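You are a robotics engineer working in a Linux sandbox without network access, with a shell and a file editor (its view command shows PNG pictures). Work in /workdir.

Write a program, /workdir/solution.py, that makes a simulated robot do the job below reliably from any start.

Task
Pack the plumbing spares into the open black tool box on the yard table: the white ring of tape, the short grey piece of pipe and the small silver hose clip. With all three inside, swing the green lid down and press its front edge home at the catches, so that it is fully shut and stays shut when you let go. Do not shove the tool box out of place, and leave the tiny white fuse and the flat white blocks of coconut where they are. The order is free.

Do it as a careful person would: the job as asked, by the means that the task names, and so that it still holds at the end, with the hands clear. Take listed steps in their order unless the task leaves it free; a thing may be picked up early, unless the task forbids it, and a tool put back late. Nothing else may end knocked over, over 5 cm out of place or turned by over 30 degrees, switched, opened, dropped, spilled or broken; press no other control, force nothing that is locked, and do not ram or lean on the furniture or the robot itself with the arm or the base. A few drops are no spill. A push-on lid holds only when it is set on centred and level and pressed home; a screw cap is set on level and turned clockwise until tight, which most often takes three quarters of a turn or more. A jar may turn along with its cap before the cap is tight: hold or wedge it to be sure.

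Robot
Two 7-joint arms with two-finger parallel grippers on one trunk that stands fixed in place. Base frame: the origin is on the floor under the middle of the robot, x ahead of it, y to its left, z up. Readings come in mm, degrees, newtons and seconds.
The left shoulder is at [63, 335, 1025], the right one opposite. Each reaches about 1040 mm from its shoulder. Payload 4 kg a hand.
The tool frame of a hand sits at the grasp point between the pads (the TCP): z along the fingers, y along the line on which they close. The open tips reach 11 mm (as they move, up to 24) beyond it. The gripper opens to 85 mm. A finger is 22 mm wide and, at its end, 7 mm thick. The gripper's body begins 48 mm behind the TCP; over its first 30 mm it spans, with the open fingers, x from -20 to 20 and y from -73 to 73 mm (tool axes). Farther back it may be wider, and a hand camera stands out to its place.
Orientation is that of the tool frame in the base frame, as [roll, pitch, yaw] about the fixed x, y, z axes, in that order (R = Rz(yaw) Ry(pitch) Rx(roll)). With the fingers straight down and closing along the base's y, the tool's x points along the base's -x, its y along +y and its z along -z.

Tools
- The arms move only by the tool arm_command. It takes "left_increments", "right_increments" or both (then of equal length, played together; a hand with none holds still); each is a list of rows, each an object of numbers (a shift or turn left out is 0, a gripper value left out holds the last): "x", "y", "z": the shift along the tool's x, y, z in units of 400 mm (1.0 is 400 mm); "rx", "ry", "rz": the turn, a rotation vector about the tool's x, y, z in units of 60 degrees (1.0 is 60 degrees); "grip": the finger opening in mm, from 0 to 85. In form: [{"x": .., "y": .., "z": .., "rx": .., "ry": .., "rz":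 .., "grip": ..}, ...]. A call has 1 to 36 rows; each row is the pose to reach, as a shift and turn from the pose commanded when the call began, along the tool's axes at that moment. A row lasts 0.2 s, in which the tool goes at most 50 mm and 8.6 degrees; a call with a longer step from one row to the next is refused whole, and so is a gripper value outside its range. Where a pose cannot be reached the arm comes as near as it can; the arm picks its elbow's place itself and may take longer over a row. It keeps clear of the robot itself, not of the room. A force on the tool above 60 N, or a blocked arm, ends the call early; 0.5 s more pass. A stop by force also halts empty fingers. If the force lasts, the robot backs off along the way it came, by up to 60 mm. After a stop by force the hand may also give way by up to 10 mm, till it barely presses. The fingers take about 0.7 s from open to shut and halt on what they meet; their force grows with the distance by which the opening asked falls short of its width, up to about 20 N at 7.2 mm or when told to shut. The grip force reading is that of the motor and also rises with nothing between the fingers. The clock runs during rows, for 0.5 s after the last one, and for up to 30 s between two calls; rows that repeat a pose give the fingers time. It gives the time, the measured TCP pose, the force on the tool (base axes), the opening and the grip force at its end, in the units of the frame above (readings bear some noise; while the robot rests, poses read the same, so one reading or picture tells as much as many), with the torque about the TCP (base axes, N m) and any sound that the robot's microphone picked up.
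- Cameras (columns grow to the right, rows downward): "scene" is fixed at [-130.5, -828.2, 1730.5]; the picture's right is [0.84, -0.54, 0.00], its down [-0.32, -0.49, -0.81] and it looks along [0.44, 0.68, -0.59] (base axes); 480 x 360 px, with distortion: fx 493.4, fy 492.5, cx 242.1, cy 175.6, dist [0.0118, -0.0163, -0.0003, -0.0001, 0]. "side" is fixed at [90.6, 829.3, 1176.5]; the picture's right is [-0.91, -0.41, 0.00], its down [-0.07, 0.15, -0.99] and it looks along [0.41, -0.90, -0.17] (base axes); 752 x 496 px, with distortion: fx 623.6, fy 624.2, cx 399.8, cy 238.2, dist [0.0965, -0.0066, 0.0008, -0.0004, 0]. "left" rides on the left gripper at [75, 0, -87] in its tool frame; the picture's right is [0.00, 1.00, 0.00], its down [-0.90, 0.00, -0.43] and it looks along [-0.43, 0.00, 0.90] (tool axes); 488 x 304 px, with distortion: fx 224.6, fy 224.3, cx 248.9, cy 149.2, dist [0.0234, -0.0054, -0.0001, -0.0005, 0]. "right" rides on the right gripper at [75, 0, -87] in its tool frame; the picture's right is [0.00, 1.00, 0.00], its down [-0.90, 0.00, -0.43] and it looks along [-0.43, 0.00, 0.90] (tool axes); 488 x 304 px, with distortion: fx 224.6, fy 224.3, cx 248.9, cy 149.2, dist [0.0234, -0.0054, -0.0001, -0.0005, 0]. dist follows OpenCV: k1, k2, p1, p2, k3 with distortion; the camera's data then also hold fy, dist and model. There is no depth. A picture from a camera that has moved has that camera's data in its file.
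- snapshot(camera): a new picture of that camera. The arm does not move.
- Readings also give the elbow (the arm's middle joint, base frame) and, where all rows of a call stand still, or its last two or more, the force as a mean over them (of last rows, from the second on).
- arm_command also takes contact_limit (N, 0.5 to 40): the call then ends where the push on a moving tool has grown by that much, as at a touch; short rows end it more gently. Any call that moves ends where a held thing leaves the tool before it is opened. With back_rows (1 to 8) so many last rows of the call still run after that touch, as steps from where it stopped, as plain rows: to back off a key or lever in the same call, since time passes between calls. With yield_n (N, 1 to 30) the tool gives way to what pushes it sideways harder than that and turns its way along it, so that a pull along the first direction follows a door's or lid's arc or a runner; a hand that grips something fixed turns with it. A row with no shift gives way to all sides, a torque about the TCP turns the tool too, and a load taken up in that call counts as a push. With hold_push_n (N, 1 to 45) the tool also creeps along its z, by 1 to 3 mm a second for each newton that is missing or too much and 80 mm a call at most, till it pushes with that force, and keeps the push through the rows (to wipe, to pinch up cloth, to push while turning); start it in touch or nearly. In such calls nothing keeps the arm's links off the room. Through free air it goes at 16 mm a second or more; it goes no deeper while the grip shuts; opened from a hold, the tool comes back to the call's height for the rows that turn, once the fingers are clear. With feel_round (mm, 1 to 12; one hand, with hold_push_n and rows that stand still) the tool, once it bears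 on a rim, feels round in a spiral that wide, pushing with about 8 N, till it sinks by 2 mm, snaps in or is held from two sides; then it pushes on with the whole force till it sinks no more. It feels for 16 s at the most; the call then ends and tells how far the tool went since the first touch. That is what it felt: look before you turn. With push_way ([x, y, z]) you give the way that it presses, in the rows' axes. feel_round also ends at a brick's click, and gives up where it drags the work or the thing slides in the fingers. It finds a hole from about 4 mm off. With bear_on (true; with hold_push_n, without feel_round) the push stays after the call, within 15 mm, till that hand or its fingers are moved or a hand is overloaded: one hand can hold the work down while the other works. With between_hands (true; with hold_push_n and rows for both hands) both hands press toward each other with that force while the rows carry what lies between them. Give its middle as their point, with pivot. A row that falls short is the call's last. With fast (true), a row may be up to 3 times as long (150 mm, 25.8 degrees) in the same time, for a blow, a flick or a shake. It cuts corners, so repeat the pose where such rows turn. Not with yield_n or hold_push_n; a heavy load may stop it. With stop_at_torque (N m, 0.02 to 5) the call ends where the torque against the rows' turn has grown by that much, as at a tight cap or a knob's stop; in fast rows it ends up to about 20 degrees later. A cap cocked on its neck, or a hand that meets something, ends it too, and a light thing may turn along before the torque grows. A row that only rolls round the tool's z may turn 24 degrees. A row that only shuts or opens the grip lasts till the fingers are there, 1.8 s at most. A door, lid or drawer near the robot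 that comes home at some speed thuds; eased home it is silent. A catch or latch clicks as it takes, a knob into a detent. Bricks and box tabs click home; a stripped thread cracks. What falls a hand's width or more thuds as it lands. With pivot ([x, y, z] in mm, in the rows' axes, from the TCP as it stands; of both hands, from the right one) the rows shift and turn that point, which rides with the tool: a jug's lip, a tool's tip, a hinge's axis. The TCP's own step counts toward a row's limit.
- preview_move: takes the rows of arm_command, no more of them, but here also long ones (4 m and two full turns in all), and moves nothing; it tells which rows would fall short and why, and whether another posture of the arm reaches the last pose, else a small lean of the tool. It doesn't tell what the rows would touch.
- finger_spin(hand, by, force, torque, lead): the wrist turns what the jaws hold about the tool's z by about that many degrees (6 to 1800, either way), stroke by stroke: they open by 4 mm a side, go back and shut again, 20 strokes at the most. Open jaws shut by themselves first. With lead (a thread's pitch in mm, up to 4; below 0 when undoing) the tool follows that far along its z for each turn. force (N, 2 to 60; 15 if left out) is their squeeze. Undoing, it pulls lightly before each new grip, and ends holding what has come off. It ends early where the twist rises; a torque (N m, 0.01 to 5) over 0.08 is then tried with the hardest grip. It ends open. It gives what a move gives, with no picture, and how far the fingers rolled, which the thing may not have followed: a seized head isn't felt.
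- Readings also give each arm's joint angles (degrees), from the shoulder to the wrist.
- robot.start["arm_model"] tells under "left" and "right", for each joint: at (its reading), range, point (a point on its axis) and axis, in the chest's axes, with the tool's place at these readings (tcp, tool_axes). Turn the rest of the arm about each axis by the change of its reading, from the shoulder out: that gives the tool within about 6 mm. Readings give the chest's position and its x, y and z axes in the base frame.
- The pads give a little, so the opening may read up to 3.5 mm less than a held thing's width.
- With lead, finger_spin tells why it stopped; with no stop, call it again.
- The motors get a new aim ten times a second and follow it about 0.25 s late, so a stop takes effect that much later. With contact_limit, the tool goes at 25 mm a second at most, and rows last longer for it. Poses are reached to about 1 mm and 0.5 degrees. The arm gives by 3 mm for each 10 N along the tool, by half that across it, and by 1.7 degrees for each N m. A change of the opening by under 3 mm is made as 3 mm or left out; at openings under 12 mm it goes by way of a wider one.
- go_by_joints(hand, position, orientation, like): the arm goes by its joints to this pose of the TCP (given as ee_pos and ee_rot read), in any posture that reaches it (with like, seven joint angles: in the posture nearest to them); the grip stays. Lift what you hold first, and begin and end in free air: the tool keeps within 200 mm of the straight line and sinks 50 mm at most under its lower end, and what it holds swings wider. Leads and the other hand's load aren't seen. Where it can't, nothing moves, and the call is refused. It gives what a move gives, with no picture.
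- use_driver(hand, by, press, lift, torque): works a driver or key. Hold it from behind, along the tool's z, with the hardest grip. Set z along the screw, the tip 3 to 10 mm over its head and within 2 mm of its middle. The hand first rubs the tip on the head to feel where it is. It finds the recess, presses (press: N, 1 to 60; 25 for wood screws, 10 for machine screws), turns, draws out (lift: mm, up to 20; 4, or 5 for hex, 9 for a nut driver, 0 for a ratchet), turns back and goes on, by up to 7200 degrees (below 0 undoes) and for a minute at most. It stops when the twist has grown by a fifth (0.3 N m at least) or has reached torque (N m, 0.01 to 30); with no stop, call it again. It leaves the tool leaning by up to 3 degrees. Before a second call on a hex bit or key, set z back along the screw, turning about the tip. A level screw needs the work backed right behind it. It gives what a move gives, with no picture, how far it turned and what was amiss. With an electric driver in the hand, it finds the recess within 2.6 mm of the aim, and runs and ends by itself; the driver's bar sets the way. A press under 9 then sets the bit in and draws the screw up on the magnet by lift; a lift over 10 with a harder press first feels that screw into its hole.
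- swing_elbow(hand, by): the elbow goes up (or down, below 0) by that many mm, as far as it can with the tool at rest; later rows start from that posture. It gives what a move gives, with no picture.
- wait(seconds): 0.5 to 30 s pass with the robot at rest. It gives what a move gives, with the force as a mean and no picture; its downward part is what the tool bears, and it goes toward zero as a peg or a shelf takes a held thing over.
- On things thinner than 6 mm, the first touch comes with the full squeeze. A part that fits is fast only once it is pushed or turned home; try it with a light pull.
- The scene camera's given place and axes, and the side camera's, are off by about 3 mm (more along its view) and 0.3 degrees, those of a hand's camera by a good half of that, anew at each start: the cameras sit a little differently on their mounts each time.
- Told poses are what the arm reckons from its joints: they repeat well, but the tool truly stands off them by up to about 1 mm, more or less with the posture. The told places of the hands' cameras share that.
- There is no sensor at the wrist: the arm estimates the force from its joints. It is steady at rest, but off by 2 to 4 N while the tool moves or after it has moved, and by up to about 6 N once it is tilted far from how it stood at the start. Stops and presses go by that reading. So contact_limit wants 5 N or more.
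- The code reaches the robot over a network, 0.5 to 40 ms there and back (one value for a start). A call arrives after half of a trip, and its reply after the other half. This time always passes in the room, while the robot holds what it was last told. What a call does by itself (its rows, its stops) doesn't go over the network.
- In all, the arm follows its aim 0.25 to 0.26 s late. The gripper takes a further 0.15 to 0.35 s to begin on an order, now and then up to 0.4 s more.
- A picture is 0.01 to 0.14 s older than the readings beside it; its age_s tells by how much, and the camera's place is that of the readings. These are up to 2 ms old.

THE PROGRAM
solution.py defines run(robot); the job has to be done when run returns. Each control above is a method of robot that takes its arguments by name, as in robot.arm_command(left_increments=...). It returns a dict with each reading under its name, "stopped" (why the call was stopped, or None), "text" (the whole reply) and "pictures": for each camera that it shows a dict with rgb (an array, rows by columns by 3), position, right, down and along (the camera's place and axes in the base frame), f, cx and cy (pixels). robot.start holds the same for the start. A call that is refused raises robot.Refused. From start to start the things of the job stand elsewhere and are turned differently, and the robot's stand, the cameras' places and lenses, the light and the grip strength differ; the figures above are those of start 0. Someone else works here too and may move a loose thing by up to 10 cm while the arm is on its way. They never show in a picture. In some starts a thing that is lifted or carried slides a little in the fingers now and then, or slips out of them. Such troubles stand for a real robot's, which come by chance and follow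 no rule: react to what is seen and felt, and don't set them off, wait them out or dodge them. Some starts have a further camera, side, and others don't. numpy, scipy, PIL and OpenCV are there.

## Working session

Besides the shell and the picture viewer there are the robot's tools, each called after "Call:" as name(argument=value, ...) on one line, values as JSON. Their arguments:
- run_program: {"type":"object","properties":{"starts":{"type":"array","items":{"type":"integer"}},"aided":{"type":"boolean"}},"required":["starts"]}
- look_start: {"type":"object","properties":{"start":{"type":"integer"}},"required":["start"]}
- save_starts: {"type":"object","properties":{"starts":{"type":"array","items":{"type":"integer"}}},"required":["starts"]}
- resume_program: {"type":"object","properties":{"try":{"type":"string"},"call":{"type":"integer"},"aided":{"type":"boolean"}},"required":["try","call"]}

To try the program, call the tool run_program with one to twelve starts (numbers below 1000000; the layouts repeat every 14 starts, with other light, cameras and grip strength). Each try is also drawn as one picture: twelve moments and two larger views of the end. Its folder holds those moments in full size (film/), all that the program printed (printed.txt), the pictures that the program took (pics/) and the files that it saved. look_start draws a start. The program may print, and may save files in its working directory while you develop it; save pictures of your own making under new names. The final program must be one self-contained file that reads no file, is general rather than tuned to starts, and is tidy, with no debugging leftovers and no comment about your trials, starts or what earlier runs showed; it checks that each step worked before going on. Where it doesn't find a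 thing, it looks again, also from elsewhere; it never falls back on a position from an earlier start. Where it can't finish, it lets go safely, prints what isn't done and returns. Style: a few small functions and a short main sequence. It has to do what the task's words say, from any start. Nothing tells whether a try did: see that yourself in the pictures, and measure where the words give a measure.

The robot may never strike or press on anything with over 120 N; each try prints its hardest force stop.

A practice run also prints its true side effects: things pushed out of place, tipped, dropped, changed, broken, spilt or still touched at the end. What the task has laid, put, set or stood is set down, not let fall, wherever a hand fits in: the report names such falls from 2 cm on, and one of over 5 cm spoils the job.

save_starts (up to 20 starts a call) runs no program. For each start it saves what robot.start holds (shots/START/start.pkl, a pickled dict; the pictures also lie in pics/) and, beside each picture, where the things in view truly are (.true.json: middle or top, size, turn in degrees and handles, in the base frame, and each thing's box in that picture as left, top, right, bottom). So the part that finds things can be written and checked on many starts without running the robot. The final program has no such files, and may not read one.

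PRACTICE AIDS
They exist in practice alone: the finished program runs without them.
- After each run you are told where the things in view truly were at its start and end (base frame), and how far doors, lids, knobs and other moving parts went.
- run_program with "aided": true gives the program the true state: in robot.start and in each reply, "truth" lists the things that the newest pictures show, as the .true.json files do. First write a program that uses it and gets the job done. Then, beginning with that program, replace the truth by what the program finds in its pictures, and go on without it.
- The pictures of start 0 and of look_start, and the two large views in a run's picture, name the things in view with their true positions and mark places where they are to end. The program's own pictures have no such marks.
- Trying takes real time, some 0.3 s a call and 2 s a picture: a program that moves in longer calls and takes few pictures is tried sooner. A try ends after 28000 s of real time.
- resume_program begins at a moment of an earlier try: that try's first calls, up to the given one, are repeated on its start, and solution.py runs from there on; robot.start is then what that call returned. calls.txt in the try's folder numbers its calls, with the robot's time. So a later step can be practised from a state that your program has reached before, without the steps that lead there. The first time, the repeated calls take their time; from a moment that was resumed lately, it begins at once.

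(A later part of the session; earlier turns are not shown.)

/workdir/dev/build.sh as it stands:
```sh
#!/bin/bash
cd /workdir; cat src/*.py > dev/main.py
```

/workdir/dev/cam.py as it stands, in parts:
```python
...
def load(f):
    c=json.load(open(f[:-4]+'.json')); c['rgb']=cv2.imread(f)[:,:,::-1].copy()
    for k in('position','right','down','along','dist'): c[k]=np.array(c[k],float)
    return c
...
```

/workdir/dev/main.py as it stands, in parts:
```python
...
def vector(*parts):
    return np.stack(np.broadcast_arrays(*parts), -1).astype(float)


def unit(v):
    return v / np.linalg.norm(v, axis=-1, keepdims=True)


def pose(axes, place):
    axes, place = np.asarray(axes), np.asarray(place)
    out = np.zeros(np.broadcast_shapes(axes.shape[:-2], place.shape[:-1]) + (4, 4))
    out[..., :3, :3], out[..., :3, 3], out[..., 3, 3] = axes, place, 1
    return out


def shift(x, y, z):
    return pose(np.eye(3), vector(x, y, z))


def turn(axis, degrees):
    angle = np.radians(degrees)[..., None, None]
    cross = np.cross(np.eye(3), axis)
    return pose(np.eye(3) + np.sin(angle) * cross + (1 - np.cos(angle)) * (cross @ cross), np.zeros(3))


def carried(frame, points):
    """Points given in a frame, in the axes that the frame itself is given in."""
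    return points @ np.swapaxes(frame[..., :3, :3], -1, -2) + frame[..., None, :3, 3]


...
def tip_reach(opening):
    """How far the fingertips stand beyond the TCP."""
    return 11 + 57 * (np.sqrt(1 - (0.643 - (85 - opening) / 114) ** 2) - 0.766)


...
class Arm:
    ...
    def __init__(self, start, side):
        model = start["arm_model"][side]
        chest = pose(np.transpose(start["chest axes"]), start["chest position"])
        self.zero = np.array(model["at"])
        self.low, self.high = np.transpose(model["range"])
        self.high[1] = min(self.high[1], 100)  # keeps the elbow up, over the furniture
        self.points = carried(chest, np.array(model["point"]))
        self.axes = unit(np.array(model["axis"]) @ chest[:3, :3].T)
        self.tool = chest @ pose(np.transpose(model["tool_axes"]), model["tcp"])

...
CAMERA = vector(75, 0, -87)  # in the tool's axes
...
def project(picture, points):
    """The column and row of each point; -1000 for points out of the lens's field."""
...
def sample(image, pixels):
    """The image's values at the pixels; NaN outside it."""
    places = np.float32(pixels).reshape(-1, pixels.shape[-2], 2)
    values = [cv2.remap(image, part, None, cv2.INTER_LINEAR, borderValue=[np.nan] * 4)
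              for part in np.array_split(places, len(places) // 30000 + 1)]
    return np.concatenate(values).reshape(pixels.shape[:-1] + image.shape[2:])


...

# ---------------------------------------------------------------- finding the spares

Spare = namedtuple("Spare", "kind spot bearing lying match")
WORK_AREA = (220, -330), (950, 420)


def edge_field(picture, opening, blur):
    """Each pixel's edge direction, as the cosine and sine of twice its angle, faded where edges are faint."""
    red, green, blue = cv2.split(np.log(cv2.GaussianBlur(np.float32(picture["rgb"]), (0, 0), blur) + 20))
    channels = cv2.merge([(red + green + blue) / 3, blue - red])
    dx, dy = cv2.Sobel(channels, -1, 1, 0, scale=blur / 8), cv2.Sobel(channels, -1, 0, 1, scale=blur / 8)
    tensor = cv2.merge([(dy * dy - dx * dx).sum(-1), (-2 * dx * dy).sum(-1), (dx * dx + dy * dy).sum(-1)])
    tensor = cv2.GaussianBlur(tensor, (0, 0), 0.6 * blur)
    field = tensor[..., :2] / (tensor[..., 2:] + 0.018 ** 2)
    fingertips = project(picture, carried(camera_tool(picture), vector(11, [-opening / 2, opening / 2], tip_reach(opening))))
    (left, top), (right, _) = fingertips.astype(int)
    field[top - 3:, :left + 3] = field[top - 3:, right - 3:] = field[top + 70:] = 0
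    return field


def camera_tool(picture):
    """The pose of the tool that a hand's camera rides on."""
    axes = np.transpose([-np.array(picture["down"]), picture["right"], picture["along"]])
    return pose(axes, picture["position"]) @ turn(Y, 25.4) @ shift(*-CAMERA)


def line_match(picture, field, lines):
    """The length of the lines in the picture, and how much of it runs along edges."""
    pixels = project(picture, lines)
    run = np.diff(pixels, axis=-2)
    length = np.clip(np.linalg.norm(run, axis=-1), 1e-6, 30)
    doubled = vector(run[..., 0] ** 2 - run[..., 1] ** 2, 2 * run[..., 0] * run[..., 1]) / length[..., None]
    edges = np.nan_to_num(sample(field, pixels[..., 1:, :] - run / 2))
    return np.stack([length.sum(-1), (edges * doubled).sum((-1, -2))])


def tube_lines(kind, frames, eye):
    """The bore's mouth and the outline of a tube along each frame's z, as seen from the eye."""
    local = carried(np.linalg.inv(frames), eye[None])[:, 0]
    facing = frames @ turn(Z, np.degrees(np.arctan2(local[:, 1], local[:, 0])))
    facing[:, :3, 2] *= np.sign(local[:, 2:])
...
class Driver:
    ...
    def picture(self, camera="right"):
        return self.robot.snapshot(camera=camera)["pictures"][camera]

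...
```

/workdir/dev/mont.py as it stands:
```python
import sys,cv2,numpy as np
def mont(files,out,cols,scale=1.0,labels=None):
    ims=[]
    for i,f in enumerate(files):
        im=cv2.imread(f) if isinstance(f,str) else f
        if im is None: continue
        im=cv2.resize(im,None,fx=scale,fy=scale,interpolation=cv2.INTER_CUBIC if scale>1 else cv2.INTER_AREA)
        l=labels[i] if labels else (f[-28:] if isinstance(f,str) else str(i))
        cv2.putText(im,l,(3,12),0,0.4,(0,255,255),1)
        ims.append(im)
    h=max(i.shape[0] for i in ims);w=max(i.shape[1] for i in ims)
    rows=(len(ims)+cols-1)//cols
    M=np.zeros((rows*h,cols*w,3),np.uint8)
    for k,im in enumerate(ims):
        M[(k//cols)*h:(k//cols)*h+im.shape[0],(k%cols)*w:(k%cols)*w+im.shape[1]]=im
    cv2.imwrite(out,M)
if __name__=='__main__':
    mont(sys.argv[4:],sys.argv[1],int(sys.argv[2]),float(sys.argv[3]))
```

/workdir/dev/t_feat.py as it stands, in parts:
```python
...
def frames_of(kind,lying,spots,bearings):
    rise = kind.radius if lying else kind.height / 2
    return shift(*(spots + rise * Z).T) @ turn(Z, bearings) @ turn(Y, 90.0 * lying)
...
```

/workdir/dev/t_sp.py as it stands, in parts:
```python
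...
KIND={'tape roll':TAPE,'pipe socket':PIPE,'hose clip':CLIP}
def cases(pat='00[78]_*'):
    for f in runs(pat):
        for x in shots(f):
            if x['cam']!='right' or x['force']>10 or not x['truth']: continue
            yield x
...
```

```bash
cd /workdir/dev; cat > t_feat2.py <<'E'
from t_feat import *
R=pickle.load(open('/tmp/feat0.pkl','rb'))+pickle.load(open('/tmp/feat1.pkl','rb'))
by={}
for r in R: by.setdefault((r[0],r[1]),[]).append(r)
def facing_of(kind,frames,eye):
    local = carried(np.linalg.inv(frames), eye[None])[:, 0]
    facing = frames @ turn(Z, np.degrees(np.arctan2(local[:, 1], local[:, 0])))
    facing[:, :3, 2] *= np.sign(local[:, 2:]); return facing
def seg(p,F,lines):
    px=project(p,lines); run=np.diff(px,axis=-2); L=np.clip(np.linalg.norm(run,axis=-1),1e-6,30)
    dbl=vector(run[...,0]**2-run[...,1]**2,2*run[...,0]*run[...,1])/L[...,None]**2
    mid=px[...,1:,:]-run/2; e=sample(F,mid); m=(e*dbl).sum(-1); ok=~np.isnan(m)
    return np.nan_to_num(m),L*ok,L,mid,run/L[...,None]
out=[]
for x in cases('0[01]*'):
    if (x['run'],x['i']) not in by: continue
    p=x['pic']; F=edge_field(p,x['width'],0.8); F[(F==0).all(-1)]=np.nan; eye=np.array(p['position'])
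    r_,g_,b_=cv2.split(np.log(cv2.GaussianBlur(np.float32(p['rgb']),(0,0),0.6)+20)); C=cv2.merge([(r_+g_+b_)/3,b_-r_,g_-(r_+b_)/2]); C[np.isnan(F[...,0])]=np.nan
    for run,i,lab,s,c in by[x['run'],x['i']]:
        k=s.kind; fr=frames_of(k,s.lying,s.spot[None],np.array([s.bearing])); mouth,outl=tube_lines(k,fr,eye)
        mm,ml,mL,mmid,_=[a[0] for a in seg(p,F,mouth)]; om,ol,oL,omid,od=[a[0] for a in seg(p,F,outl)]
        sil=slice(8,None); m,l,L,mid,d=om[sil],ol[sil],oL[sil],omid[sil],od[sil]
        cen=project(p,fr[:,:3,3])[0]; nrm=d[:,::-1]*(1,-1); nrm*=np.sign(((mid-cen)*nrm).sum(-1,keepdims=True))
        th=np.arctan2(nrm[:,1],nrm[:,0]); mean=(m*l).sum()/(l.sum()+1e-6)
        h=[abs(((m-mean)*l*np.exp(1j*q*th)).sum())/(l.sum()+1e-6) for q in(1,2)]
        w=np.maximum(np.cos(th[:,None]-np.radians(np.arange(0,360,30))),0)**6*l[:,None]; sec=((w*m[:,None]).sum(0)+mean*0.5)/(w.sum(0)+0.5)
        dist=np.linalg.norm(s.spot-eye); ppm=p['f']/dist
        def col(P,w): 
            v=sample(C,P[None])[0]; ok=~np.isnan(v[:,0])
            return v[ok] if ok.any() else np.zeros((1,3))
        halo=col(mid+nrm*max(3.5*ppm,3),l); body=col(mid-nrm*max(3*ppm,2),l)
        mc=mmid.mean(0); hole=col(mc+(mmid-mc)*0.45,ml)
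        hm=sample(F,(mid+nrm*max(5*ppm,4))[None])[0]; dbl=vector(d[:,0]**2-d[:,1]**2,2*d[:,0]*d[:,1])
        he=np.nanmean(np.linalg.norm(hm,axis=-1)) if (~np.isnan(hm)).any() else 1
        out.append(dict(run=run,i=i,lab=lab,kind=k.name,ly=s.lying,match=s.match,spot=s.spot,dist=dist,inbox=s.spot[2]>722,vis=l.sum()/L.sum(),
            sil=mean,mouth=(mm*ml).sum()/(ml.sum()+1e-6),h1=h[0],h2=h[1],secmin=sec.min(),he=he,halo=np.median(halo,0),body=np.median(body,0),hole=np.median(hole,0),bodysd=body.std(0),
            allm=((mm*ml).sum()+(om*ol).sum())/(ml.sum()+ol.sum()+5),err=None if c is None else np.linalg.norm((s.spot-c)[:2]),
            crop=np.pad(p['rgb'],((40,40),(40,40),(0,0)))[max(int(cen[1]),0):max(int(cen[1]),0)+80,max(int(cen[0]),0):max(int(cen[0]),0)+80,::-1].copy()))
pickle.dump(out,open('/tmp/feats.pkl','wb'))
E
time python t_feat2.py
cat > t_feat3.py <<'E'
import pickle,numpy as np
np.set_printoptions(precision=2,suppress=True,linewidth=200)
O=pickle.load(open('/tmp/feats.pkl','rb'))
fe={'match':lambda o:o['match'],'allm':lambda o:o['allm'],'sil':lambda o:o['sil'],'mouth':lambda o:o['mouth'],'secmin':lambda o:o['secmin'],'h1':lambda o:o['h1'],'h2':lambda o:o['h2'],'he':lambda o:o['he'],'vis':lambda o:o['vis'],
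'b-h lum':lambda o:(o['body']-o['halo'])[0],'b-h blue':lambda o:(o['body']-o['halo'])[1],'b-h grn':lambda o:(o['body']-o['halo'])[2],'hole-h lum':lambda o:(o['hole']-o['halo'])[0],'hole-h blue':lambda o:(o['hole']-o['halo'])[1],'body lum':lambda o:o['body'][0],'body blue':lambda o:o['body'][1],'halo blue':lambda o:o['halo'][1],'bodysd':lambda o:o['bodysd'][0]}
if __name__=='__main__':
  for k,ly in(('tape',0),('pipe',0),('hose clip',0),('pipe',1)):
    for ib in(0,1):
        T=[o for o in O if o['kind']==k and o['ly']==ly and o['inbox']==ib and o['lab']=='true' and o['vis']>0.6 and o['dist']<450]
        Fa=[o for o in O if o['kind']==k and o['ly']==ly and o['inbox']==ib and o['lab']=='false' and o['match']>0.42]
        print(k,ly,'box' if ib else 'table',len(T),len(Fa))
        for n,f in fe.items():
            if T and Fa: print('   %-12s'%n,np.percentile([f(o) for o in T],(0,3,10,50,90,100)),np.percentile([f(o) for o in Fa],(0,10,50,90,97,100)))
E
python t_feat3.py
```

```text
tape 0 table 205 341
   match        [0.25 0.68 0.81 0.93 0.95 0.96] [0.42 0.43 0.45 0.51 0.54 0.59]
   allm         [0.25 0.76 0.87 0.93 0.95 0.96] [0.42 0.43 0.45 0.51 0.55 0.63]
   sil          [0.36 0.6  0.8  0.93 0.96 0.97] [0.18 0.3  0.46 0.56 0.65 0.71]
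   mouth        [0.24 0.94 0.96 0.98 0.98 0.99] [-0.17  0.1   0.35  0.88  0.95  0.98]
   secmin       [-0.32  0.35  0.54  0.87  0.93  0.96] [-0.53 -0.18 -0.    0.2   0.33  0.54]
   h1           [0.   0.   0.01 0.02 0.08 0.28] [0.01 0.05 0.14 0.22 0.26 0.33]
   h2           [0.   0.   0.   0.01 0.05 0.17] [0.01 0.05 0.12 0.2  0.26 0.34]
   he           [0.35 0.39 0.42 0.5  0.6  0.73] [0.17 0.29 0.56 0.69 0.75 0.8 ]
   vis          [0.62 0.72 0.97 1.   1.   1.  ] [0.64 1.   1.   1.   1.   1.  ]
   b-h lum      [0.19 0.3  0.38 0.63 0.75 0.81] [-0.75 -0.15 -0.06  0.14  0.39  0.62]
   b-h blue     [0.13 0.15 0.17 0.24 0.3  0.39] [-0.58 -0.28 -0.09  0.16  0.23  0.32]
   b-h grn      [-0.06 -0.05 -0.04 -0.02 -0.01  0.01] [-0.21 -0.09 -0.01  0.05  0.13  0.3 ]
   hole-h lum   [-0.55 -0.37 -0.3  -0.22 -0.13  0.36] [-1.04 -0.74 -0.2   0.27  0.59  0.69]
   hole-h blue  [-0.02  0.01  0.02  0.05  0.09  0.19] [-0.57 -0.38  0.12  0.29  0.39  0.49]
   body lum     [5.05 5.28 5.4  5.58 5.61 5.62] [3.84 4.34 4.58 5.22 5.47 5.6 ]
   body blue    [-0.16 -0.13 -0.07 -0.01  0.    0.04] [-0.85 -0.62 -0.48 -0.16 -0.03  0.01]
   halo blue    [-0.42 -0.36 -0.34 -0.26 -0.18 -0.11] [-0.77 -0.46 -0.31 -0.21 -0.12  0.04]
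   bodysd       [0.   0.   0.   0.04 0.27 0.68] [0.04 0.1  0.19 0.28 0.36 0.53]
tape 0 box 70 20
   match        [0.66 0.69 0.86 0.95 0.96 0.96] [0.42 0.43 0.47 0.52 0.54 0.54]
   allm         [0.68 0.85 0.89 0.95 0.96 0.96] [0.42 0.43 0.47 0.52 0.54 0.54]
   sil          [0.66 0.78 0.91 0.97 0.97 0.98] [0.26 0.31 0.42 0.48 0.54 0.58]
   mouth        [0.47 0.91 0.95 0.98 0.98 0.99] [0.25 0.32 0.75 0.96 0.96 0.96]
   secmin       [-0.33  0.28  0.7   0.93  0.95  0.97] [-0.05  0.03  0.08  0.14  0.24  0.33]
   h1           [0.   0.   0.   0.01 0.05 0.27] [0.04 0.06 0.12 0.18 0.2  0.2 ]
   h2           [0.   0.   0.   0.01 0.03 0.2 ] [0.03 0.04 0.09 0.13 0.16 0.18]
   he           [0.23 0.36 0.38 0.51 0.57 0.61] [0.12 0.15 0.22 0.33 0.37 0.37]
   vis          [0.72 0.84 1.   1.   1.   1.  ] [1. 1. 1. 1. 1. 1.]
   b-h lum      [0.51 0.72 0.77 0.95 1.06 1.12] [-0.15 -0.1  -0.05 -0.01  0.01  0.02]
   b-h blue     [-0.05 -0.01 -0.01  0.03  0.11  0.16] [-0.   -0.    0.01  0.02  0.02  0.02]
   b-h grn      [-0.02 -0.01 -0.    0.01  0.01  0.02] [-0.   -0.    0.    0.    0.    0.01]
   hole-h lum   [-0.23 -0.17 -0.1  -0.05  0.04  0.33] [-0.66 -0.58 -0.36  0.59  0.68  0.76]
   hole-h blue  [-0.04 -0.03 -0.02 -0.    0.02  0.07] [0.03 0.05 0.07 0.09 0.09 0.1 ]
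   body lum     [5.19 5.28 5.38 5.55 5.61 5.62] [4.31 4.48 4.63 4.84 4.93 4.96]
   body blue    [-0.18 -0.16 -0.12 -0.02  0.    0.06] [-0.17 -0.14 -0.04 -0.01  0.01  0.01]
   halo blue    [-0.21 -0.2  -0.18 -0.08  0.01  0.07] [-0.17 -0.15 -0.05 -0.02  0.    0.  ]
   bodysd       [0.   0.   0.01 0.03 0.22 0.43] [0.06 0.09 0.15 0.23 0.27 0.27]
pipe 0 table 144 405
   match        [0.22 0.64 0.8  0.87 0.89 0.93] [0.42 0.43 0.51 0.72 0.8  0.87]
   allm         [0.22 0.81 0.83 0.87 0.89 0.93] [0.42 0.44 0.51 0.72 0.8  0.87]
   sil          [0.18 0.76 0.8  0.84 0.88 0.92] [0.11 0.29 0.43 0.6  0.75 0.88]
   mouth        [0.46 0.92 0.95 0.97 0.98 0.99] [0.19 0.47 0.76 0.97 0.98 0.98]
   secmin       [-0.4   0.53  0.62  0.73  0.81  0.87] [-0.51 -0.08  0.04  0.38  0.58  0.85]
   h1           [0.   0.   0.01 0.02 0.05 0.13] [0.   0.04 0.11 0.18 0.21 0.27]
   h2           [0.01 0.01 0.02 0.04 0.07 0.36] [0.   0.03 0.1  0.2  0.23 0.44]
   he           [0.29 0.31 0.34 0.42 0.49 0.63] [0.01 0.22 0.37 0.77 0.9  0.97]
   vis          [0.61 0.71 0.89 1.   1.   1.  ] [0.63 1.   1.   1.   1.   1.  ]
   b-h lum      [-0.64 -0.41 -0.3  -0.11  0.02  0.2 ] [-0.59 -0.25 -0.07  0.03  0.08  0.32]
   b-h blue     [0.01 0.16 0.19 0.24 0.29 0.3 ] [-0.26 -0.05  0.    0.09  0.15  0.29]
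   b-h grn      [-0.04 -0.04 -0.03 -0.03 -0.02  0.  ] [-0.23 -0.02 -0.    0.    0.01  0.18]
   hole-h lum   [-4.87 -1.11 -0.98 -0.68 -0.49 -0.25] [-1.06 -0.89 -0.45 -0.15  0.34  0.5 ]
   hole-h blue  [0.   0.06 0.1  0.23 0.33 0.37] [-0.43 -0.24  0.02  0.2   0.31  0.38]
   body lum     [4.01 4.25 4.38 4.76 5.12 5.3 ] [3.98 4.51 5.2  5.55 5.6  5.61]
   body blue    [-0.23 -0.16 -0.13 -0.04  0.02  0.09] [-0.78 -0.42 -0.13 -0.01 -0.    0.04]
   halo blue    [-0.45 -0.42 -0.36 -0.28 -0.2  -0.01] [-0.68 -0.43 -0.18 -0.    0.02  0.04]
   bodysd       [0.07 0.1  0.12 0.18 0.3  0.42] [0.02 0.09 0.17 0.3  0.35 0.46]
pipe 0 box 27 99
   match        [0.79 0.8  0.82 0.85 0.91 0.92] [0.42 0.47 0.61 0.72 0.76 0.77]
   allm         [0.79 0.8  0.82 0.85 0.91 0.92] [0.42 0.47 0.62 0.72 0.76 0.77]
   sil          [0.7  0.71 0.73 0.8  0.91 0.92] [0.12 0.25 0.46 0.61 0.65 0.67]
   mouth        [0.92 0.94 0.96 0.97 0.98 0.98] [0.54 0.7  0.95 0.98 0.98 0.98]
   secmin       [0.3  0.3  0.45 0.6  0.83 0.88] [-0.23 -0.01  0.18  0.38  0.42  0.49]
   h1           [0.01 0.01 0.02 0.05 0.12 0.16] [0.   0.03 0.1  0.17 0.2  0.23]
   h2           [0.01 0.01 0.02 0.06 0.09 0.14] [0.01 0.05 0.1  0.18 0.23 0.26]
   he           [0.31 0.33 0.34 0.39 0.5  0.56] [0.06 0.11 0.33 0.66 0.79 0.87]
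   vis          [1. 1. 1. 1. 1. 1.] [0.78 1.   1.   1.   1.   1.  ]
   b-h lum      [-0.27 -0.2  -0.09  0.16  0.35  0.5 ] [-0.41 -0.26 -0.1   0.06  0.24  0.38]
   b-h blue     [0.03 0.03 0.04 0.06 0.08 0.08] [-0.05 -0.02 -0.    0.02  0.04  0.06]
   b-h grn      [-0.   -0.   -0.    0.    0.    0.01] [-0.01 -0.    0.    0.    0.01  0.01]
   hole-h lum   [-0.81 -0.8  -0.75 -0.53 -0.25 -0.22] [-1.14 -1.08 -0.91 -0.11 -0.05 -0.04]
   hole-h blue  [0.01 0.01 0.02 0.07 0.09 0.11] [-0.19 -0.1  -0.01  0.02  0.03  0.07]
   body lum     [4.32 4.42 4.5  4.75 5.   5.16] [4.27 4.6  5.28 5.47 5.59 5.61]
   body blue    [-0.11 -0.11 -0.09  0.    0.06  0.12] [-0.17 -0.13 -0.03  0.01  0.03  0.08]
   halo blue    [-0.18 -0.17 -0.16 -0.05  0.01  0.04] [-0.18 -0.13 -0.03  0.    0.02  0.06]
   bodysd       [0.12 0.12 0.14 0.22 0.36 0.43] [0.09 0.13 0.18 0.3  0.39 0.43]
hose clip 0 table 212 773
   match        [0.39 0.56 0.64 0.81 0.89 0.92] [0.42 0.43 0.57 0.88 0.91 0.93]
   allm         [0.52 0.6  0.66 0.81 0.89 0.92] [0.42 0.43 0.59 0.88 0.91 0.93]
   sil          [0.46 0.57 0.65 0.79 0.89 0.93] [0.21 0.36 0.59 0.93 0.95 0.97]
   mouth        [0.44 0.6  0.7  0.88 0.94 0.96] [0.32 0.41 0.62 0.93 0.95 0.96]
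   secmin       [-0.54 -0.1   0.19  0.61  0.83  0.92] [-0.63 -0.09  0.24  0.88  0.92  0.96]
   h1           [0.   0.01 0.01 0.04 0.14 0.23] [0.   0.01 0.07 0.19 0.25 0.32]
   h2           [0.   0.01 0.01 0.05 0.14 0.33] [0.   0.01 0.08 0.19 0.24 0.43]
   he           [0.24 0.37 0.42 0.52 0.6  0.67] [0.02 0.17 0.6  0.83 0.89 0.96]
   vis          [0.61 0.71 1.   1.   1.   1.  ] [0.52 1.   1.   1.   1.   1.  ]
   b-h lum      [-0.52 -0.43 -0.39 -0.23  0.    0.22] [-1.23 -0.93 -0.48  0.17  0.39  0.94]
   b-h blue     [-0.06  0.01  0.03  0.09  0.14  0.19] [-0.53 -0.22 -0.03  0.19  0.23  0.38]
   b-h grn      [-0.03 -0.02 -0.02 -0.01 -0.    0.01] [-0.45 -0.1  -0.    0.02  0.03  0.19]
   hole-h lum   [-0.73 -0.56 -0.48 -0.33 -0.22  0.34] [-1.33 -0.95 -0.52  0.33  0.57  1.14]
   hole-h blue  [-0.09 -0.    0.02  0.04  0.06  0.16] [-0.63 -0.23 -0.05  0.22  0.27  0.38]
   body lum     [4.   4.22 4.36 4.72 5.21 5.56] [3.42 4.14 4.54 5.03 5.42 5.61]
   body blue    [-0.39 -0.35 -0.3  -0.17 -0.07 -0.03] [-0.82 -0.6  -0.16 -0.    0.04  0.1 ]
   halo blue    [-0.44 -0.38 -0.36 -0.26 -0.17 -0.09] [-0.8  -0.53 -0.09  0.    0.04  0.1 ]
   bodysd       [0.04 0.07 0.09 0.19 0.28 0.38] [0.01 0.05 0.13 0.33 0.44 0.59]
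hose clip 0 box 47 120
   match        [0.44 0.55 0.6  0.82 0.88 0.91] [0.42 0.45 0.88 0.92 0.93 0.93]
   allm         [0.44 0.55 0.6  0.82 0.88 0.91] [0.42 0.45 0.88 0.92 0.93 0.93]
   sil          [0.15 0.42 0.57 0.78 0.9  0.93] [0.26 0.4  0.91 0.96 0.97 0.97]
   mouth        [0.58 0.69 0.75 0.9  0.93 0.95] [0.3  0.47 0.91 0.96 0.97 0.97]
   secmin       [-0.36 -0.19  0.08  0.57  0.83  0.89] [-0.43 -0.1   0.84  0.94  0.95  0.96]
   h1           [0.01 0.01 0.02 0.05 0.16 0.24] [0.   0.   0.02 0.2  0.27 0.32]
   h2           [0.   0.01 0.01 0.06 0.16 0.27] [0.   0.01 0.03 0.13 0.18 0.19]
   he           [0.28 0.33 0.34 0.42 0.55 0.62] [0.09 0.19 0.37 0.92 0.96 0.98]
   vis          [1. 1. 1. 1. 1. 1.] [0.63 1.   1.   1.   1.   1.  ]
   b-h lum      [-0.32 -0.31 -0.27  0.07  0.31  0.43] [-1.16 -1.11 -0.92  0.32  0.44  0.6 ]
   b-h blue     [-0.04 -0.02 -0.01  0.01  0.03  0.09] [-0.2  -0.1  -0.01  0.03  0.05  0.06]
   b-h grn      [-0.01 -0.   -0.    0.    0.01  0.02] [-0.02 -0.01 -0.    0.01  0.01  0.03]
   hole-h lum   [-0.46 -0.4  -0.33 -0.18 -0.08 -0.03] [-1.17 -1.09 -0.91  0.37  0.55  0.69]
   hole-h blue  [-0.03 -0.02 -0.02 -0.    0.01  0.02] [-0.19 -0.1  -0.01  0.03  0.05  0.07]
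   body lum     [3.94 4.   4.25 4.72 5.03 5.22] [3.78 4.13 4.5  4.94 5.19 5.41]
   body blue    [-0.21 -0.18 -0.16 -0.04  0.03  0.08] [-0.22 -0.16 -0.06  0.04  0.06  0.14]
   halo blue    [-0.19 -0.18 -0.17 -0.06  0.01  0.06] [-0.18 -0.12 -0.02  0.03  0.05  0.1 ]
   bodysd       [0.16 0.17 0.19 0.26 0.39 0.51] [0.02 0.04 0.12 0.29 0.39 0.51]
pipe 1 table 90 1548
   match        [0.59 0.62 0.68 0.76 0.83 0.88] [0.42 0.47 0.56 0.66 0.72 0.79]
   allm         [0.62 0.67 0.69 0.77 0.83 0.88] [0.42 0.49 0.59 0.71 0.77 0.96]
   sil          [0.58 0.68 0.72 0.8  0.85 0.88] [0.15 0.3  0.46 0.62 0.7  0.99]
   mouth        [0.64 0.66 0.7  0.82 0.92 0.95] [0.   0.71 0.88 0.98 0.99 1.  ]
   secmin       [0.23 0.37 0.46 0.67 0.78 0.84] [-0.77 -0.18 -0.01  0.29  0.42  0.95]
   h1           [0.   0.01 0.01 0.04 0.06 0.11] [0.   0.08 0.21 0.33 0.37 0.78]
   h2           [0.   0.01 0.01 0.03 0.1  0.27] [0.   0.02 0.13 0.34 0.43 0.71]
   he           [0.29 0.32 0.38 0.48 0.63 0.74] [0.01 0.26 0.47 0.67 0.76 0.88]
   vis          [0.68 0.72 0.99 1.   1.   1.  ] [0.24 0.68 1.   1.   1.   1.  ]
   b-h lum      [-0.59 -0.41 -0.33 -0.01  0.13  0.23] [-5.34 -0.31  0.07  0.55  0.7   1.53]
   b-h blue     [0.12 0.15 0.19 0.23 0.28 0.3 ] [-0.5  -0.21  0.01  0.22  0.28  0.54]
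   b-h grn      [-0.04 -0.03 -0.03 -0.02 -0.02 -0.01] [-0.54 -0.08 -0.01  0.01  0.12  0.6 ]
   hole-h lum   [-1.1  -0.88 -0.65 -0.26  0.14  0.33] [-5.09 -0.39  0.04  0.32  0.46  1.32]
   hole-h blue  [0.1  0.11 0.13 0.22 0.29 0.32] [-0.64 -0.13  0.04  0.17  0.22  0.37]
   body lum     [4.25 4.4  4.51 4.88 5.18 5.46] [0.   4.4  5.07 5.61 5.61 5.62]
   body blue    [-0.12 -0.11 -0.1  -0.02  0.02  0.03] [-0.79 -0.53 -0.14 -0.    0.01  0.1 ]
   halo blue    [-0.42 -0.37 -0.34 -0.26 -0.19 -0.14] [-0.77 -0.39 -0.22 -0.08 -0.02  0.08]
   bodysd       [0.09 0.1  0.11 0.19 0.33 0.44] [0.   0.02 0.15 0.36 0.42 0.67]
pipe 1 box 35 234
   match        [0.58 0.59 0.6  0.74 0.85 0.89] [0.42 0.44 0.53 0.57 0.61 0.65]
   allm         [0.58 0.59 0.64 0.74 0.85 0.89] [0.42 0.44 0.53 0.58 0.61 0.83]
   sil          [0.54 0.55 0.6  0.75 0.88 0.93] [0.16 0.21 0.35 0.52 0.55 0.75]
   mouth        [0.48 0.54 0.58 0.8  0.93 0.96] [0.65 0.72 0.86 0.95 0.96 0.97]
   secmin       [-0.05  0.06  0.3   0.54  0.74  0.87] [-0.39 -0.19  0.    0.3   0.34  0.41]
   h1           [0.02 0.02 0.02 0.05 0.11 0.17] [0.05 0.08 0.2  0.32 0.34 0.4 ]
   h2           [0.02 0.02 0.03 0.08 0.14 0.23] [0.01 0.02 0.12 0.25 0.29 0.36]
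   he           [0.33 0.35 0.36 0.46 0.59 0.66] [0.06 0.27 0.42 0.6  0.64 0.68]
   vis          [0.71 0.8  1.   1.   1.   1.  ] [0.32 1.   1.   1.   1.   1.  ]
   b-h lum      [-0.27 -0.24 -0.14  0.26  0.48  0.52] [-0.89 -0.12  0.03  0.69  0.79  0.87]
   b-h blue     [0.02 0.03 0.04 0.07 0.08 0.09] [-0.08 -0.01  0.01  0.03  0.07  0.1 ]
   b-h grn      [-0.01 -0.   -0.    0.    0.    0.01] [-0.01 -0.   -0.    0.    0.01  0.03]
   hole-h lum   [-0.7  -0.7  -0.59 -0.    0.25  0.28] [-1.15 -0.47  0.09  0.68  0.8   0.89]
   hole-h blue  [0.02 0.03 0.03 0.05 0.08 0.09] [-0.06 -0.02  0.    0.05  0.08  0.1 ]
   body lum     [4.08 4.21 4.4  4.78 5.06 5.24] [3.58 4.28 4.68 5.49 5.55 5.6 ]
   body blue    [-0.12 -0.06 -0.06  0.02  0.04  0.06] [-0.23 -0.15 -0.05  0.01  0.04  0.09]
   halo blue    [-0.17 -0.14 -0.1  -0.05 -0.02  0.01] [-0.19 -0.15 -0.06  0.    0.03  0.06]
   bodysd       [0.11 0.12 0.17 0.3  0.44 0.48] [0.01 0.06 0.2  0.47 0.5  0.52]
real	0m12.528s
user	0m12.167s
sys	0m0.548s
```

```bash
cd /workdir/dev; cat > t_feat4.py <<'E'
from t_feat3 import *
from mont import mont
import sys
def out(v,lo,hi): return max(lo-v,v-hi,0)
def score(o):
    lum,blue,_=o['body']-o['halo']; k=o['kind']; ib=o['inbox']
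    s=o['allm']*min(1,o['vis']/0.75)-max(o['h1'],o['h2'])
    if k=='tape': s-=out(lum,0.25,9)+out(blue,0.1-0.15*ib,9)*3
    if k=='pipe': s-=out(lum,-0.6+0.25*ib,0.25+0.3*ib)+out(blue,0.02 if ib else 0.13,9)*3
    if k=='hose clip':
        lum,blue,_=o['hole']-o['halo']; s-=out(lum,-0.55,0)+out(blue,-0.02,0.08)*3
    return s
ims=[];lab=[]
for k,ly in(('tape',0),('pipe',0),('hose clip',0),('pipe',1)):
    for ib in(0,1):
        T=sorted([o for o in O if o['kind']==k and o['ly']==ly and o['inbox']==ib and o['lab']=='true' and o['vis']>0.6 and o['dist']<450],key=score)
        Fa=sorted([o for o in O if o['kind']==k and o['ly']==ly and o['inbox']==ib and o['lab']=='false' and o['dist']<450],key=score)[::-1]
        print(k,ly,ib,np.percentile([score(o) for o in T],(0,3,10,50)),np.array([score(o) for o in Fa[:10]]))
        for o in T[:5]+Fa[:9]: ims.append(o['crop']); lab.append('%s%.2f %s/%d'%(o['lab'][0],score(o),o['run'].split('start')[1],o['i']))
mont(ims,'/workdir/view/a.png',14,1.4,lab)
E
python t_feat4.py
```

```text
tape 0 0 [-0.08  0.66  0.77  0.91] [0.34 0.33 0.32 0.32 0.31 0.3  0.29 0.29 0.29 0.29]
tape 0 1 [0.41 0.69 0.84 0.94] [0.21 0.13 0.11 0.11 0.08 0.07 0.07 0.06 0.06 0.06]
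pipe 0 0 [-0.45  0.65  0.76  0.82] [0.57 0.53 0.51 0.49 0.49 0.48 0.48 0.46 0.45 0.43]
pipe 0 1 [0.65 0.66 0.7  0.77] [0.63 0.63 0.58 0.57 0.57 0.54 0.54 0.54 0.53 0.53]
hose clip 0 0 [-0.19  0.38  0.52  0.74] [0.87 0.85 0.82 0.8  0.78 0.77 0.77 0.77 0.73 0.73]
hose clip 0 1 [0.2  0.3  0.45 0.74] [0.8  0.74 0.73 0.71 0.69 0.68 0.68 0.66 0.66 0.65]
pipe 1 0 [0.38 0.56 0.61 0.71] [0.61 0.56 0.55 0.52 0.51 0.51 0.51 0.49 0.49 0.48]
pipe 1 1 [0.36 0.42 0.53 0.63] [0.49 0.49 0.48 0.47 0.47 0.46 0.46 0.46 0.45 0.44]
```

View /workdir/view/a.png

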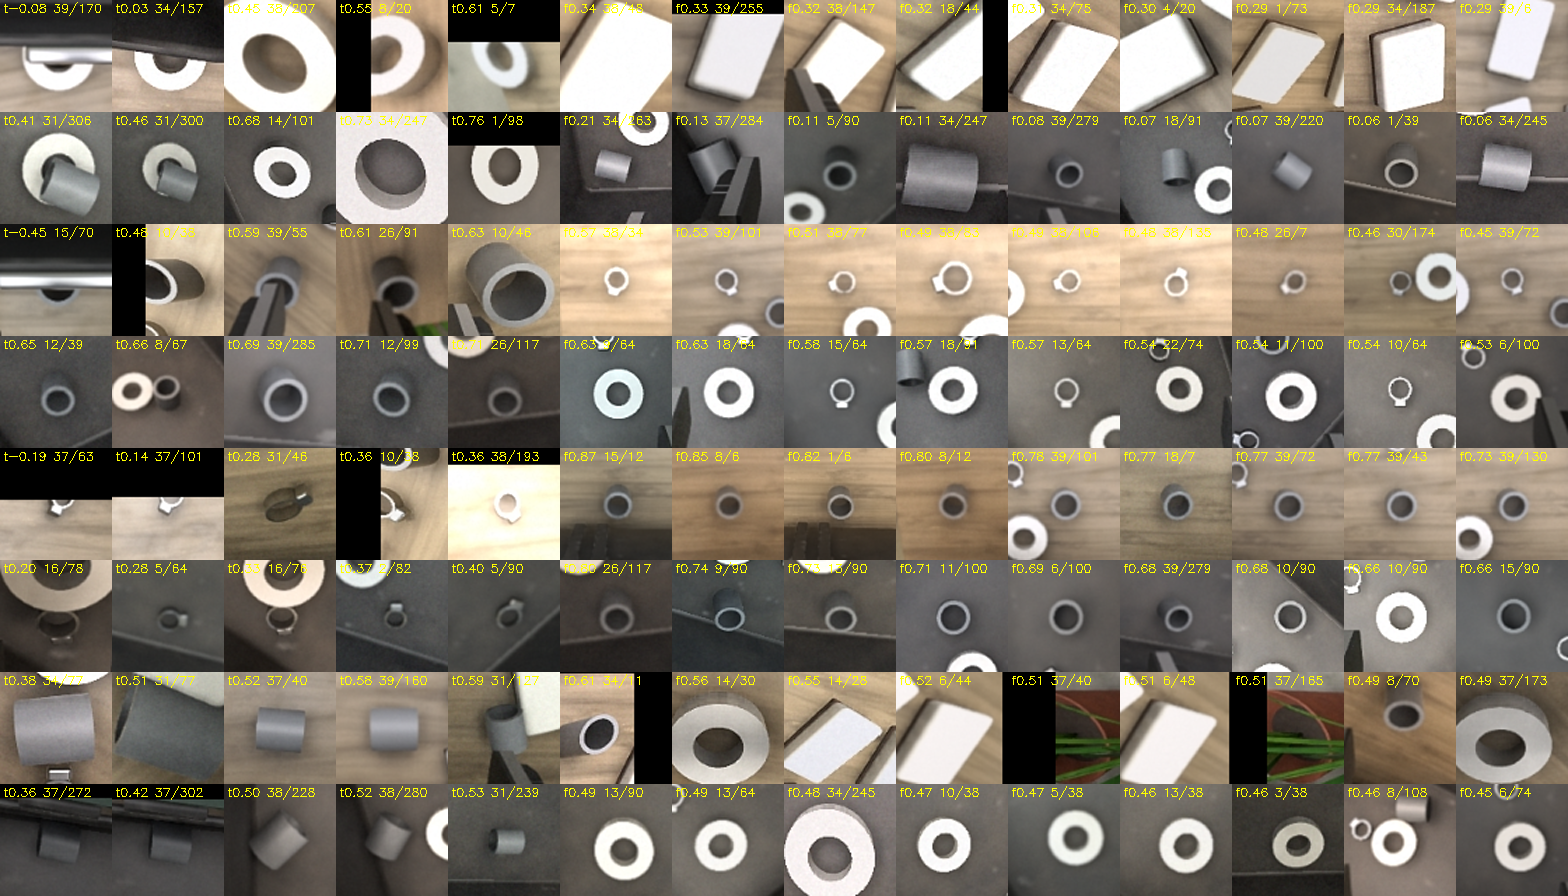

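```bash
cd /workdir; python - <<'E'
s=open('src/4_vision.py').read()
i=s.index('# ---------------------------------------------------------------- finding the spares')
open('src/4_vision.py','w').write(s[:i].rstrip()+'\n\n')
open('src/5_spares.py','w').write('''
# ---------------------------------------------------------------- finding the spares

Spare = namedtuple("Spare", "kind spot bearing lying match")
View = namedtuple("View", "picture field")
WORK_AREA = (220, -330), (950, 420)


def camera_tool(picture):
    """The pose of the tool that a hand's camera rides on."""
    axes = np.transpose([-np.array(picture["down"]), picture["right"], picture["along"]])
    return pose(axes, picture["position"]) @ turn(Y, 25.4) @ shift(*-CAMERA)


def hand_view(picture, opening):
    """A hand's picture with, for each pixel: the cosine and sine of twice its edge's angle (faded
    where edges are faint), its brightness and its blueness. The fingers are blanked out."""
    red, green, blue = cv2.split(np.log(cv2.GaussianBlur(np.float32(picture["rgb"]), (0, 0), 0.8) + 20))
    tones = cv2.merge([(red + green + blue) / 3, blue - red])
    dx, dy = cv2.Sobel(tones, -1, 1, 0, scale=0.1), cv2.Sobel(tones, -1, 0, 1, scale=0.1)
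    tensor = cv2.merge([(dy * dy - dx * dx).sum(-1), (-2 * dx * dy).sum(-1), (dx * dx + dy * dy).sum(-1)])
    tensor = cv2.GaussianBlur(tensor, (0, 0), 0.5)
    field = np.dstack([tensor[..., :2] / (tensor[..., 2:] + 0.018 ** 2), tones])
    tips = carried(camera_tool(picture), vector(11, [-opening / 2, opening / 2], tip_reach(opening)))
    (left, top), (right, _) = project(picture, tips).astype(int)
    field[top - 3:, :left + 3] = field[top - 3:, right - 3:] = field[top + 70:] = np.nan
    return View(picture, field)


def edge_agreement(view, pixels):
    """For each piece of a line of pixels: its run, its length in view, and how well it follows an edge."""
    step = np.diff(pixels, axis=-2)
    run = step @ (1, 1j) + 1e-6
    edges = sample(view.field, pixels[..., 1:, :] - step / 2)[..., :2] @ (1, 1j)
    return run, np.minimum(np.abs(run), 30) * np.isfinite(edges), np.nan_to_num(edges * run.conj() / run).real


def tube_pixels(picture, kind, lying, spots, bearings):
    """The mouth's rim and the outline, in the picture, of a spare that rests on each of the spots."""
    rise = kind.radius if lying else kind.height / 2
    frames = shift(*(spots + rise * Z).T) @ turn(Z, bearings) @ turn(Y, 90.0 * lying)
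    eye = carried(np.linalg.inv(frames), np.array([picture["position"]]))[:, 0]
    facing = frames @ turn(Z, np.degrees(np.arctan2(eye[:, 1], eye[:, 0])))
    facing[:, :3, 2] *= np.sign(eye[:, 2:])
    angles = np.radians(np.r_[np.linspace(-90, 270, 17), 270, 270, np.linspace(270, 450, 7), 90, 90, 90])
    heights = np.r_[[3] * 17, 1, -1, [-3] * 7, -1, 1, 3] * kind.height / 6
    circle = vector(np.cos(angles), np.sin(angles), 0)
    return [project(picture, carried(facing, (circle * radius + heights[:, None] * Z)[part]))
            for radius, part in ((kind.bore, slice(17)), (kind.radius, slice(8, None)))]


def spare_match(view, kind, lying, spots, bearings):
    """How well a spare on each of the spots shows, 1 at best: by its edges all round, and by its tone."""
    mouth, outline = tube_pixels(view.picture, kind, lying, spots, bearings)
    (_, mouth_seen, mouth_fit), (run, seen, fit) = edge_agreement(view, mouth), edge_agreement(view, outline)
    length = seen.sum(-1) + 1e-6
    edges = ((fit * seen).sum(-1) + (mouth_fit * mouth_seen).sum(-1) * 0.7) / (length + mouth_seen.sum(-1) * 0.7 + 4)
    uneven = (fit - ((fit * seen).sum(-1) / length)[:, None]) * seen
    lopsided = np.max([np.abs((uneven * (run / np.abs(run)) ** k).sum(-1)) for k in (1, 2)], 0) / length
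    middle = outline.mean(-2, keepdims=True)
    inner, outer = (sample(view.field, middle + (outline - middle) * (1 + reach / kind.radius)) for reach in (-4, 4.5))
    tone = np.median(np.nan_to_num(inner - outer)[..., 2:], axis=-2)
    return edges, lopsided, length / np.abs(run).sum(-1), tone
''')
E
git status 2>/dev/null | head -1; mv src/5_driver.py src/6_driver.py; cp dev/main.py dev/main_old.py; bash dev/build.sh
cd dev; cat > t_feat5.py <<'E'
import sys,pickle; sys.path.insert(0,'/workdir/dev')
from main import *
from t_sp import cases,KIND
np.set_printoptions(precision=2,suppress=True,linewidth=200)
R=pickle.load(open('/tmp/feat0.pkl','rb'))+pickle.load(open('/tmp/feat1.pkl','rb'))
by={}
for r in R: by.setdefault((r[0],r[1]),[]).append(r)
O=[]
for x in cases('0[01]*'):
    if (x['run'],x['i']) not in by: continue
    v=hand_view(x['pic'],x['width']); eye=np.array(x['pic']['position'])
    for run,i,lab,s,c in by[x['run'],x['i']]:
        e,l,vis,t=spare_match(v,s.kind,s.lying,s.spot[None],np.array([s.bearing]))
        d=np.linalg.norm(s.spot-eye); ray=unit(s.spot-eye)
        near=[t_['name'] for t_ in x['known'].values() if t_['name'] in KIND and np.linalg.norm(np.cross(np.array(t_['centre'])-eye,ray))<KIND[t_['name']].radius+s.kind.radius+8]
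        if d<450: O.append((s.kind.name,s.lying,s.spot[2]>722,lab if lab!='false' or not near else 'near',e[0],l[0],vis[0],*t[0]))
for k,ly in(('tape',0),('pipe',0),('hose clip',0),('pipe',1)):
    for ib in(0,1):
        print(k,ly,'box' if ib else 'table')
        A={lab:np.array([o[4:] for o in O if o[:4]==(k,ly,ib,lab) and o[6]>0.7 and (lab=='true' or o[4]-o[5]>0.3)]) for lab in('true','false','other')}
        for j,n in enumerate(('edges','lop','vis','lum','blue')):
            if j!=2: print('  %-6s'%n,*[(lab[0]+str(len(a))+str(np.percentile(a[:,j],(0,3,10,50,90,97,100)))) for lab,a in A.items() if len(a)])
E
python t_feat5.py
```

```text
tape 0 table
  edges  t201[0.32 0.71 0.84 0.92 0.94 0.95 0.95] f63[0.39 0.4  0.43 0.47 0.52 0.54 0.58]
  lop    t201[0.   0.01 0.01 0.02 0.08 0.12 0.28] f63[0.05 0.06 0.07 0.12 0.17 0.19 0.21]
  lum    t201[0.   0.29 0.34 0.59 0.71 0.75 0.83] f63[-0.71 -0.37 -0.3  -0.12  0.    0.02  0.24]
  blue   t201[0.12 0.15 0.19 0.24 0.31 0.35 0.39] f63[-0.3  -0.28 -0.25 -0.16  0.09  0.19  0.39]
tape 0 box
  edges  t70[0.6  0.8  0.89 0.95 0.95 0.95 0.96]
  lop    t70[0.   0.   0.01 0.01 0.05 0.16 0.27]
  lum    t70[0.5  0.71 0.75 0.94 1.03 1.06 1.1 ]
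  blue   t70[-0.05 -0.01 -0.01  0.03  0.1   0.13  0.15]
pipe 0 table
  edges  t140[0.26 0.8  0.82 0.86 0.88 0.9  0.91] f74[0.37 0.4  0.42 0.46 0.52 0.58 0.59] o11[0.38 0.39 0.41 0.47 0.52 0.53 0.53]
  lop    t140[0.01 0.02 0.03 0.05 0.07 0.09 0.37] f74[0.03 0.05 0.07 0.12 0.16 0.19 0.22] o11[0.04 0.04 0.05 0.09 0.15 0.16 0.17]
  lum    t140[-0.92 -0.54 -0.47 -0.27 -0.08  0.    0.07] f74[-0.48 -0.37 -0.28 -0.09  0.    0.1   0.26] o11[-0.05 -0.03  0.    0.07  0.16  0.38  0.47]
  blue   t140[0.   0.14 0.16 0.24 0.29 0.32 0.33] f74[-0.48 -0.33 -0.23  0.    0.2   0.34  0.37] o11[0.08 0.1  0.13 0.21 0.29 0.3  0.31]
pipe 0 box
  edges  t27[0.75 0.76 0.77 0.82 0.9  0.91 0.91] o15[0.4  0.41 0.42 0.5  0.59 0.62 0.63]
  lop    t27[0.02 0.02 0.03 0.08 0.13 0.15 0.16] o15[0.04 0.05 0.05 0.09 0.13 0.13 0.14]
  lum    t27[-0.45 -0.36 -0.32 -0.12  0.12  0.14  0.2 ] o15[0.18 0.21 0.26 0.44 0.52 0.55 0.57]
  blue   t27[0.04 0.04 0.04 0.07 0.09 0.09 0.09] o15[0.04 0.05 0.05 0.07 0.08 0.09 0.1 ]
hose clip 0 table
  edges  t207[0.48 0.61 0.65 0.8  0.87 0.9  0.92] f75[0.35 0.4  0.42 0.48 0.54 0.56 0.65]
  lop    t207[0.01 0.01 0.02 0.07 0.16 0.2  0.33] f75[0.03 0.05 0.09 0.12 0.16 0.19 0.21]
  lum    t207[-0.56 -0.48 -0.42 -0.28 -0.08 -0.04  0.  ] f75[-0.57 -0.39 -0.34 -0.13  0.    0.11  0.36]
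  blue   t207[-0.05  0.    0.03  0.07  0.11  0.15  0.17] f75[-0.56 -0.44 -0.37  0.    0.27  0.37  0.38]
hose clip 0 box
  edges  t47[0.37 0.51 0.57 0.79 0.87 0.88 0.9 ]
  lop    t47[0.01 0.01 0.02 0.07 0.18 0.24 0.27]
  lum    t47[-0.39 -0.32 -0.24 -0.04  0.07  0.13  0.21]
  blue   t47[-0.03 -0.03 -0.01  0.    0.02  0.03  0.07]
pipe 1 table
  edges  t89[0.62 0.67 0.7  0.78 0.84 0.85 0.87] f307[0.39 0.47 0.51 0.6  0.7  0.74 0.87] o124[0.47 0.51 0.54 0.63 0.69 0.72 0.78]
  lop    t89[0.01 0.01 0.02 0.05 0.1  0.13 0.26] f307[0.03 0.08 0.12 0.21 0.27 0.29 0.34] o124[0.01 0.02 0.04 0.07 0.13 0.19 0.23]
  lum    t89[-0.39 -0.32 -0.25  0.    0.14  0.17  0.27] f307[-1.38 -0.55 -0.42  0.    0.55  0.63  1.51] o124[-0.61 -0.57 -0.48 -0.28 -0.    0.04  0.14]
  blue   t89[0.08 0.17 0.2  0.24 0.29 0.3  0.32] f307[-0.53 -0.43 -0.34  0.02  0.26  0.3   0.36] o124[0.03 0.06 0.1  0.19 0.25 0.26 0.31]
pipe 1 box
  edges  t35[0.58 0.58 0.62 0.72 0.87 0.89 0.9 ] o27[0.52 0.52 0.54 0.58 0.7  0.74 0.77]
  lop    t35[0.02 0.02 0.03 0.09 0.14 0.16 0.23] o27[0.02 0.03 0.03 0.08 0.13 0.17 0.18]
  lum    t35[-0.11 -0.05  0.1   0.34  0.59  0.74  0.75] o27[-0.54 -0.47 -0.44  0.15  0.37  0.43  0.48]
  blue   t35[0.04 0.04 0.05 0.07 0.09 0.09 0.1 ] o27[0.03 0.03 0.03 0.06 0.08 0.08 0.08]
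```

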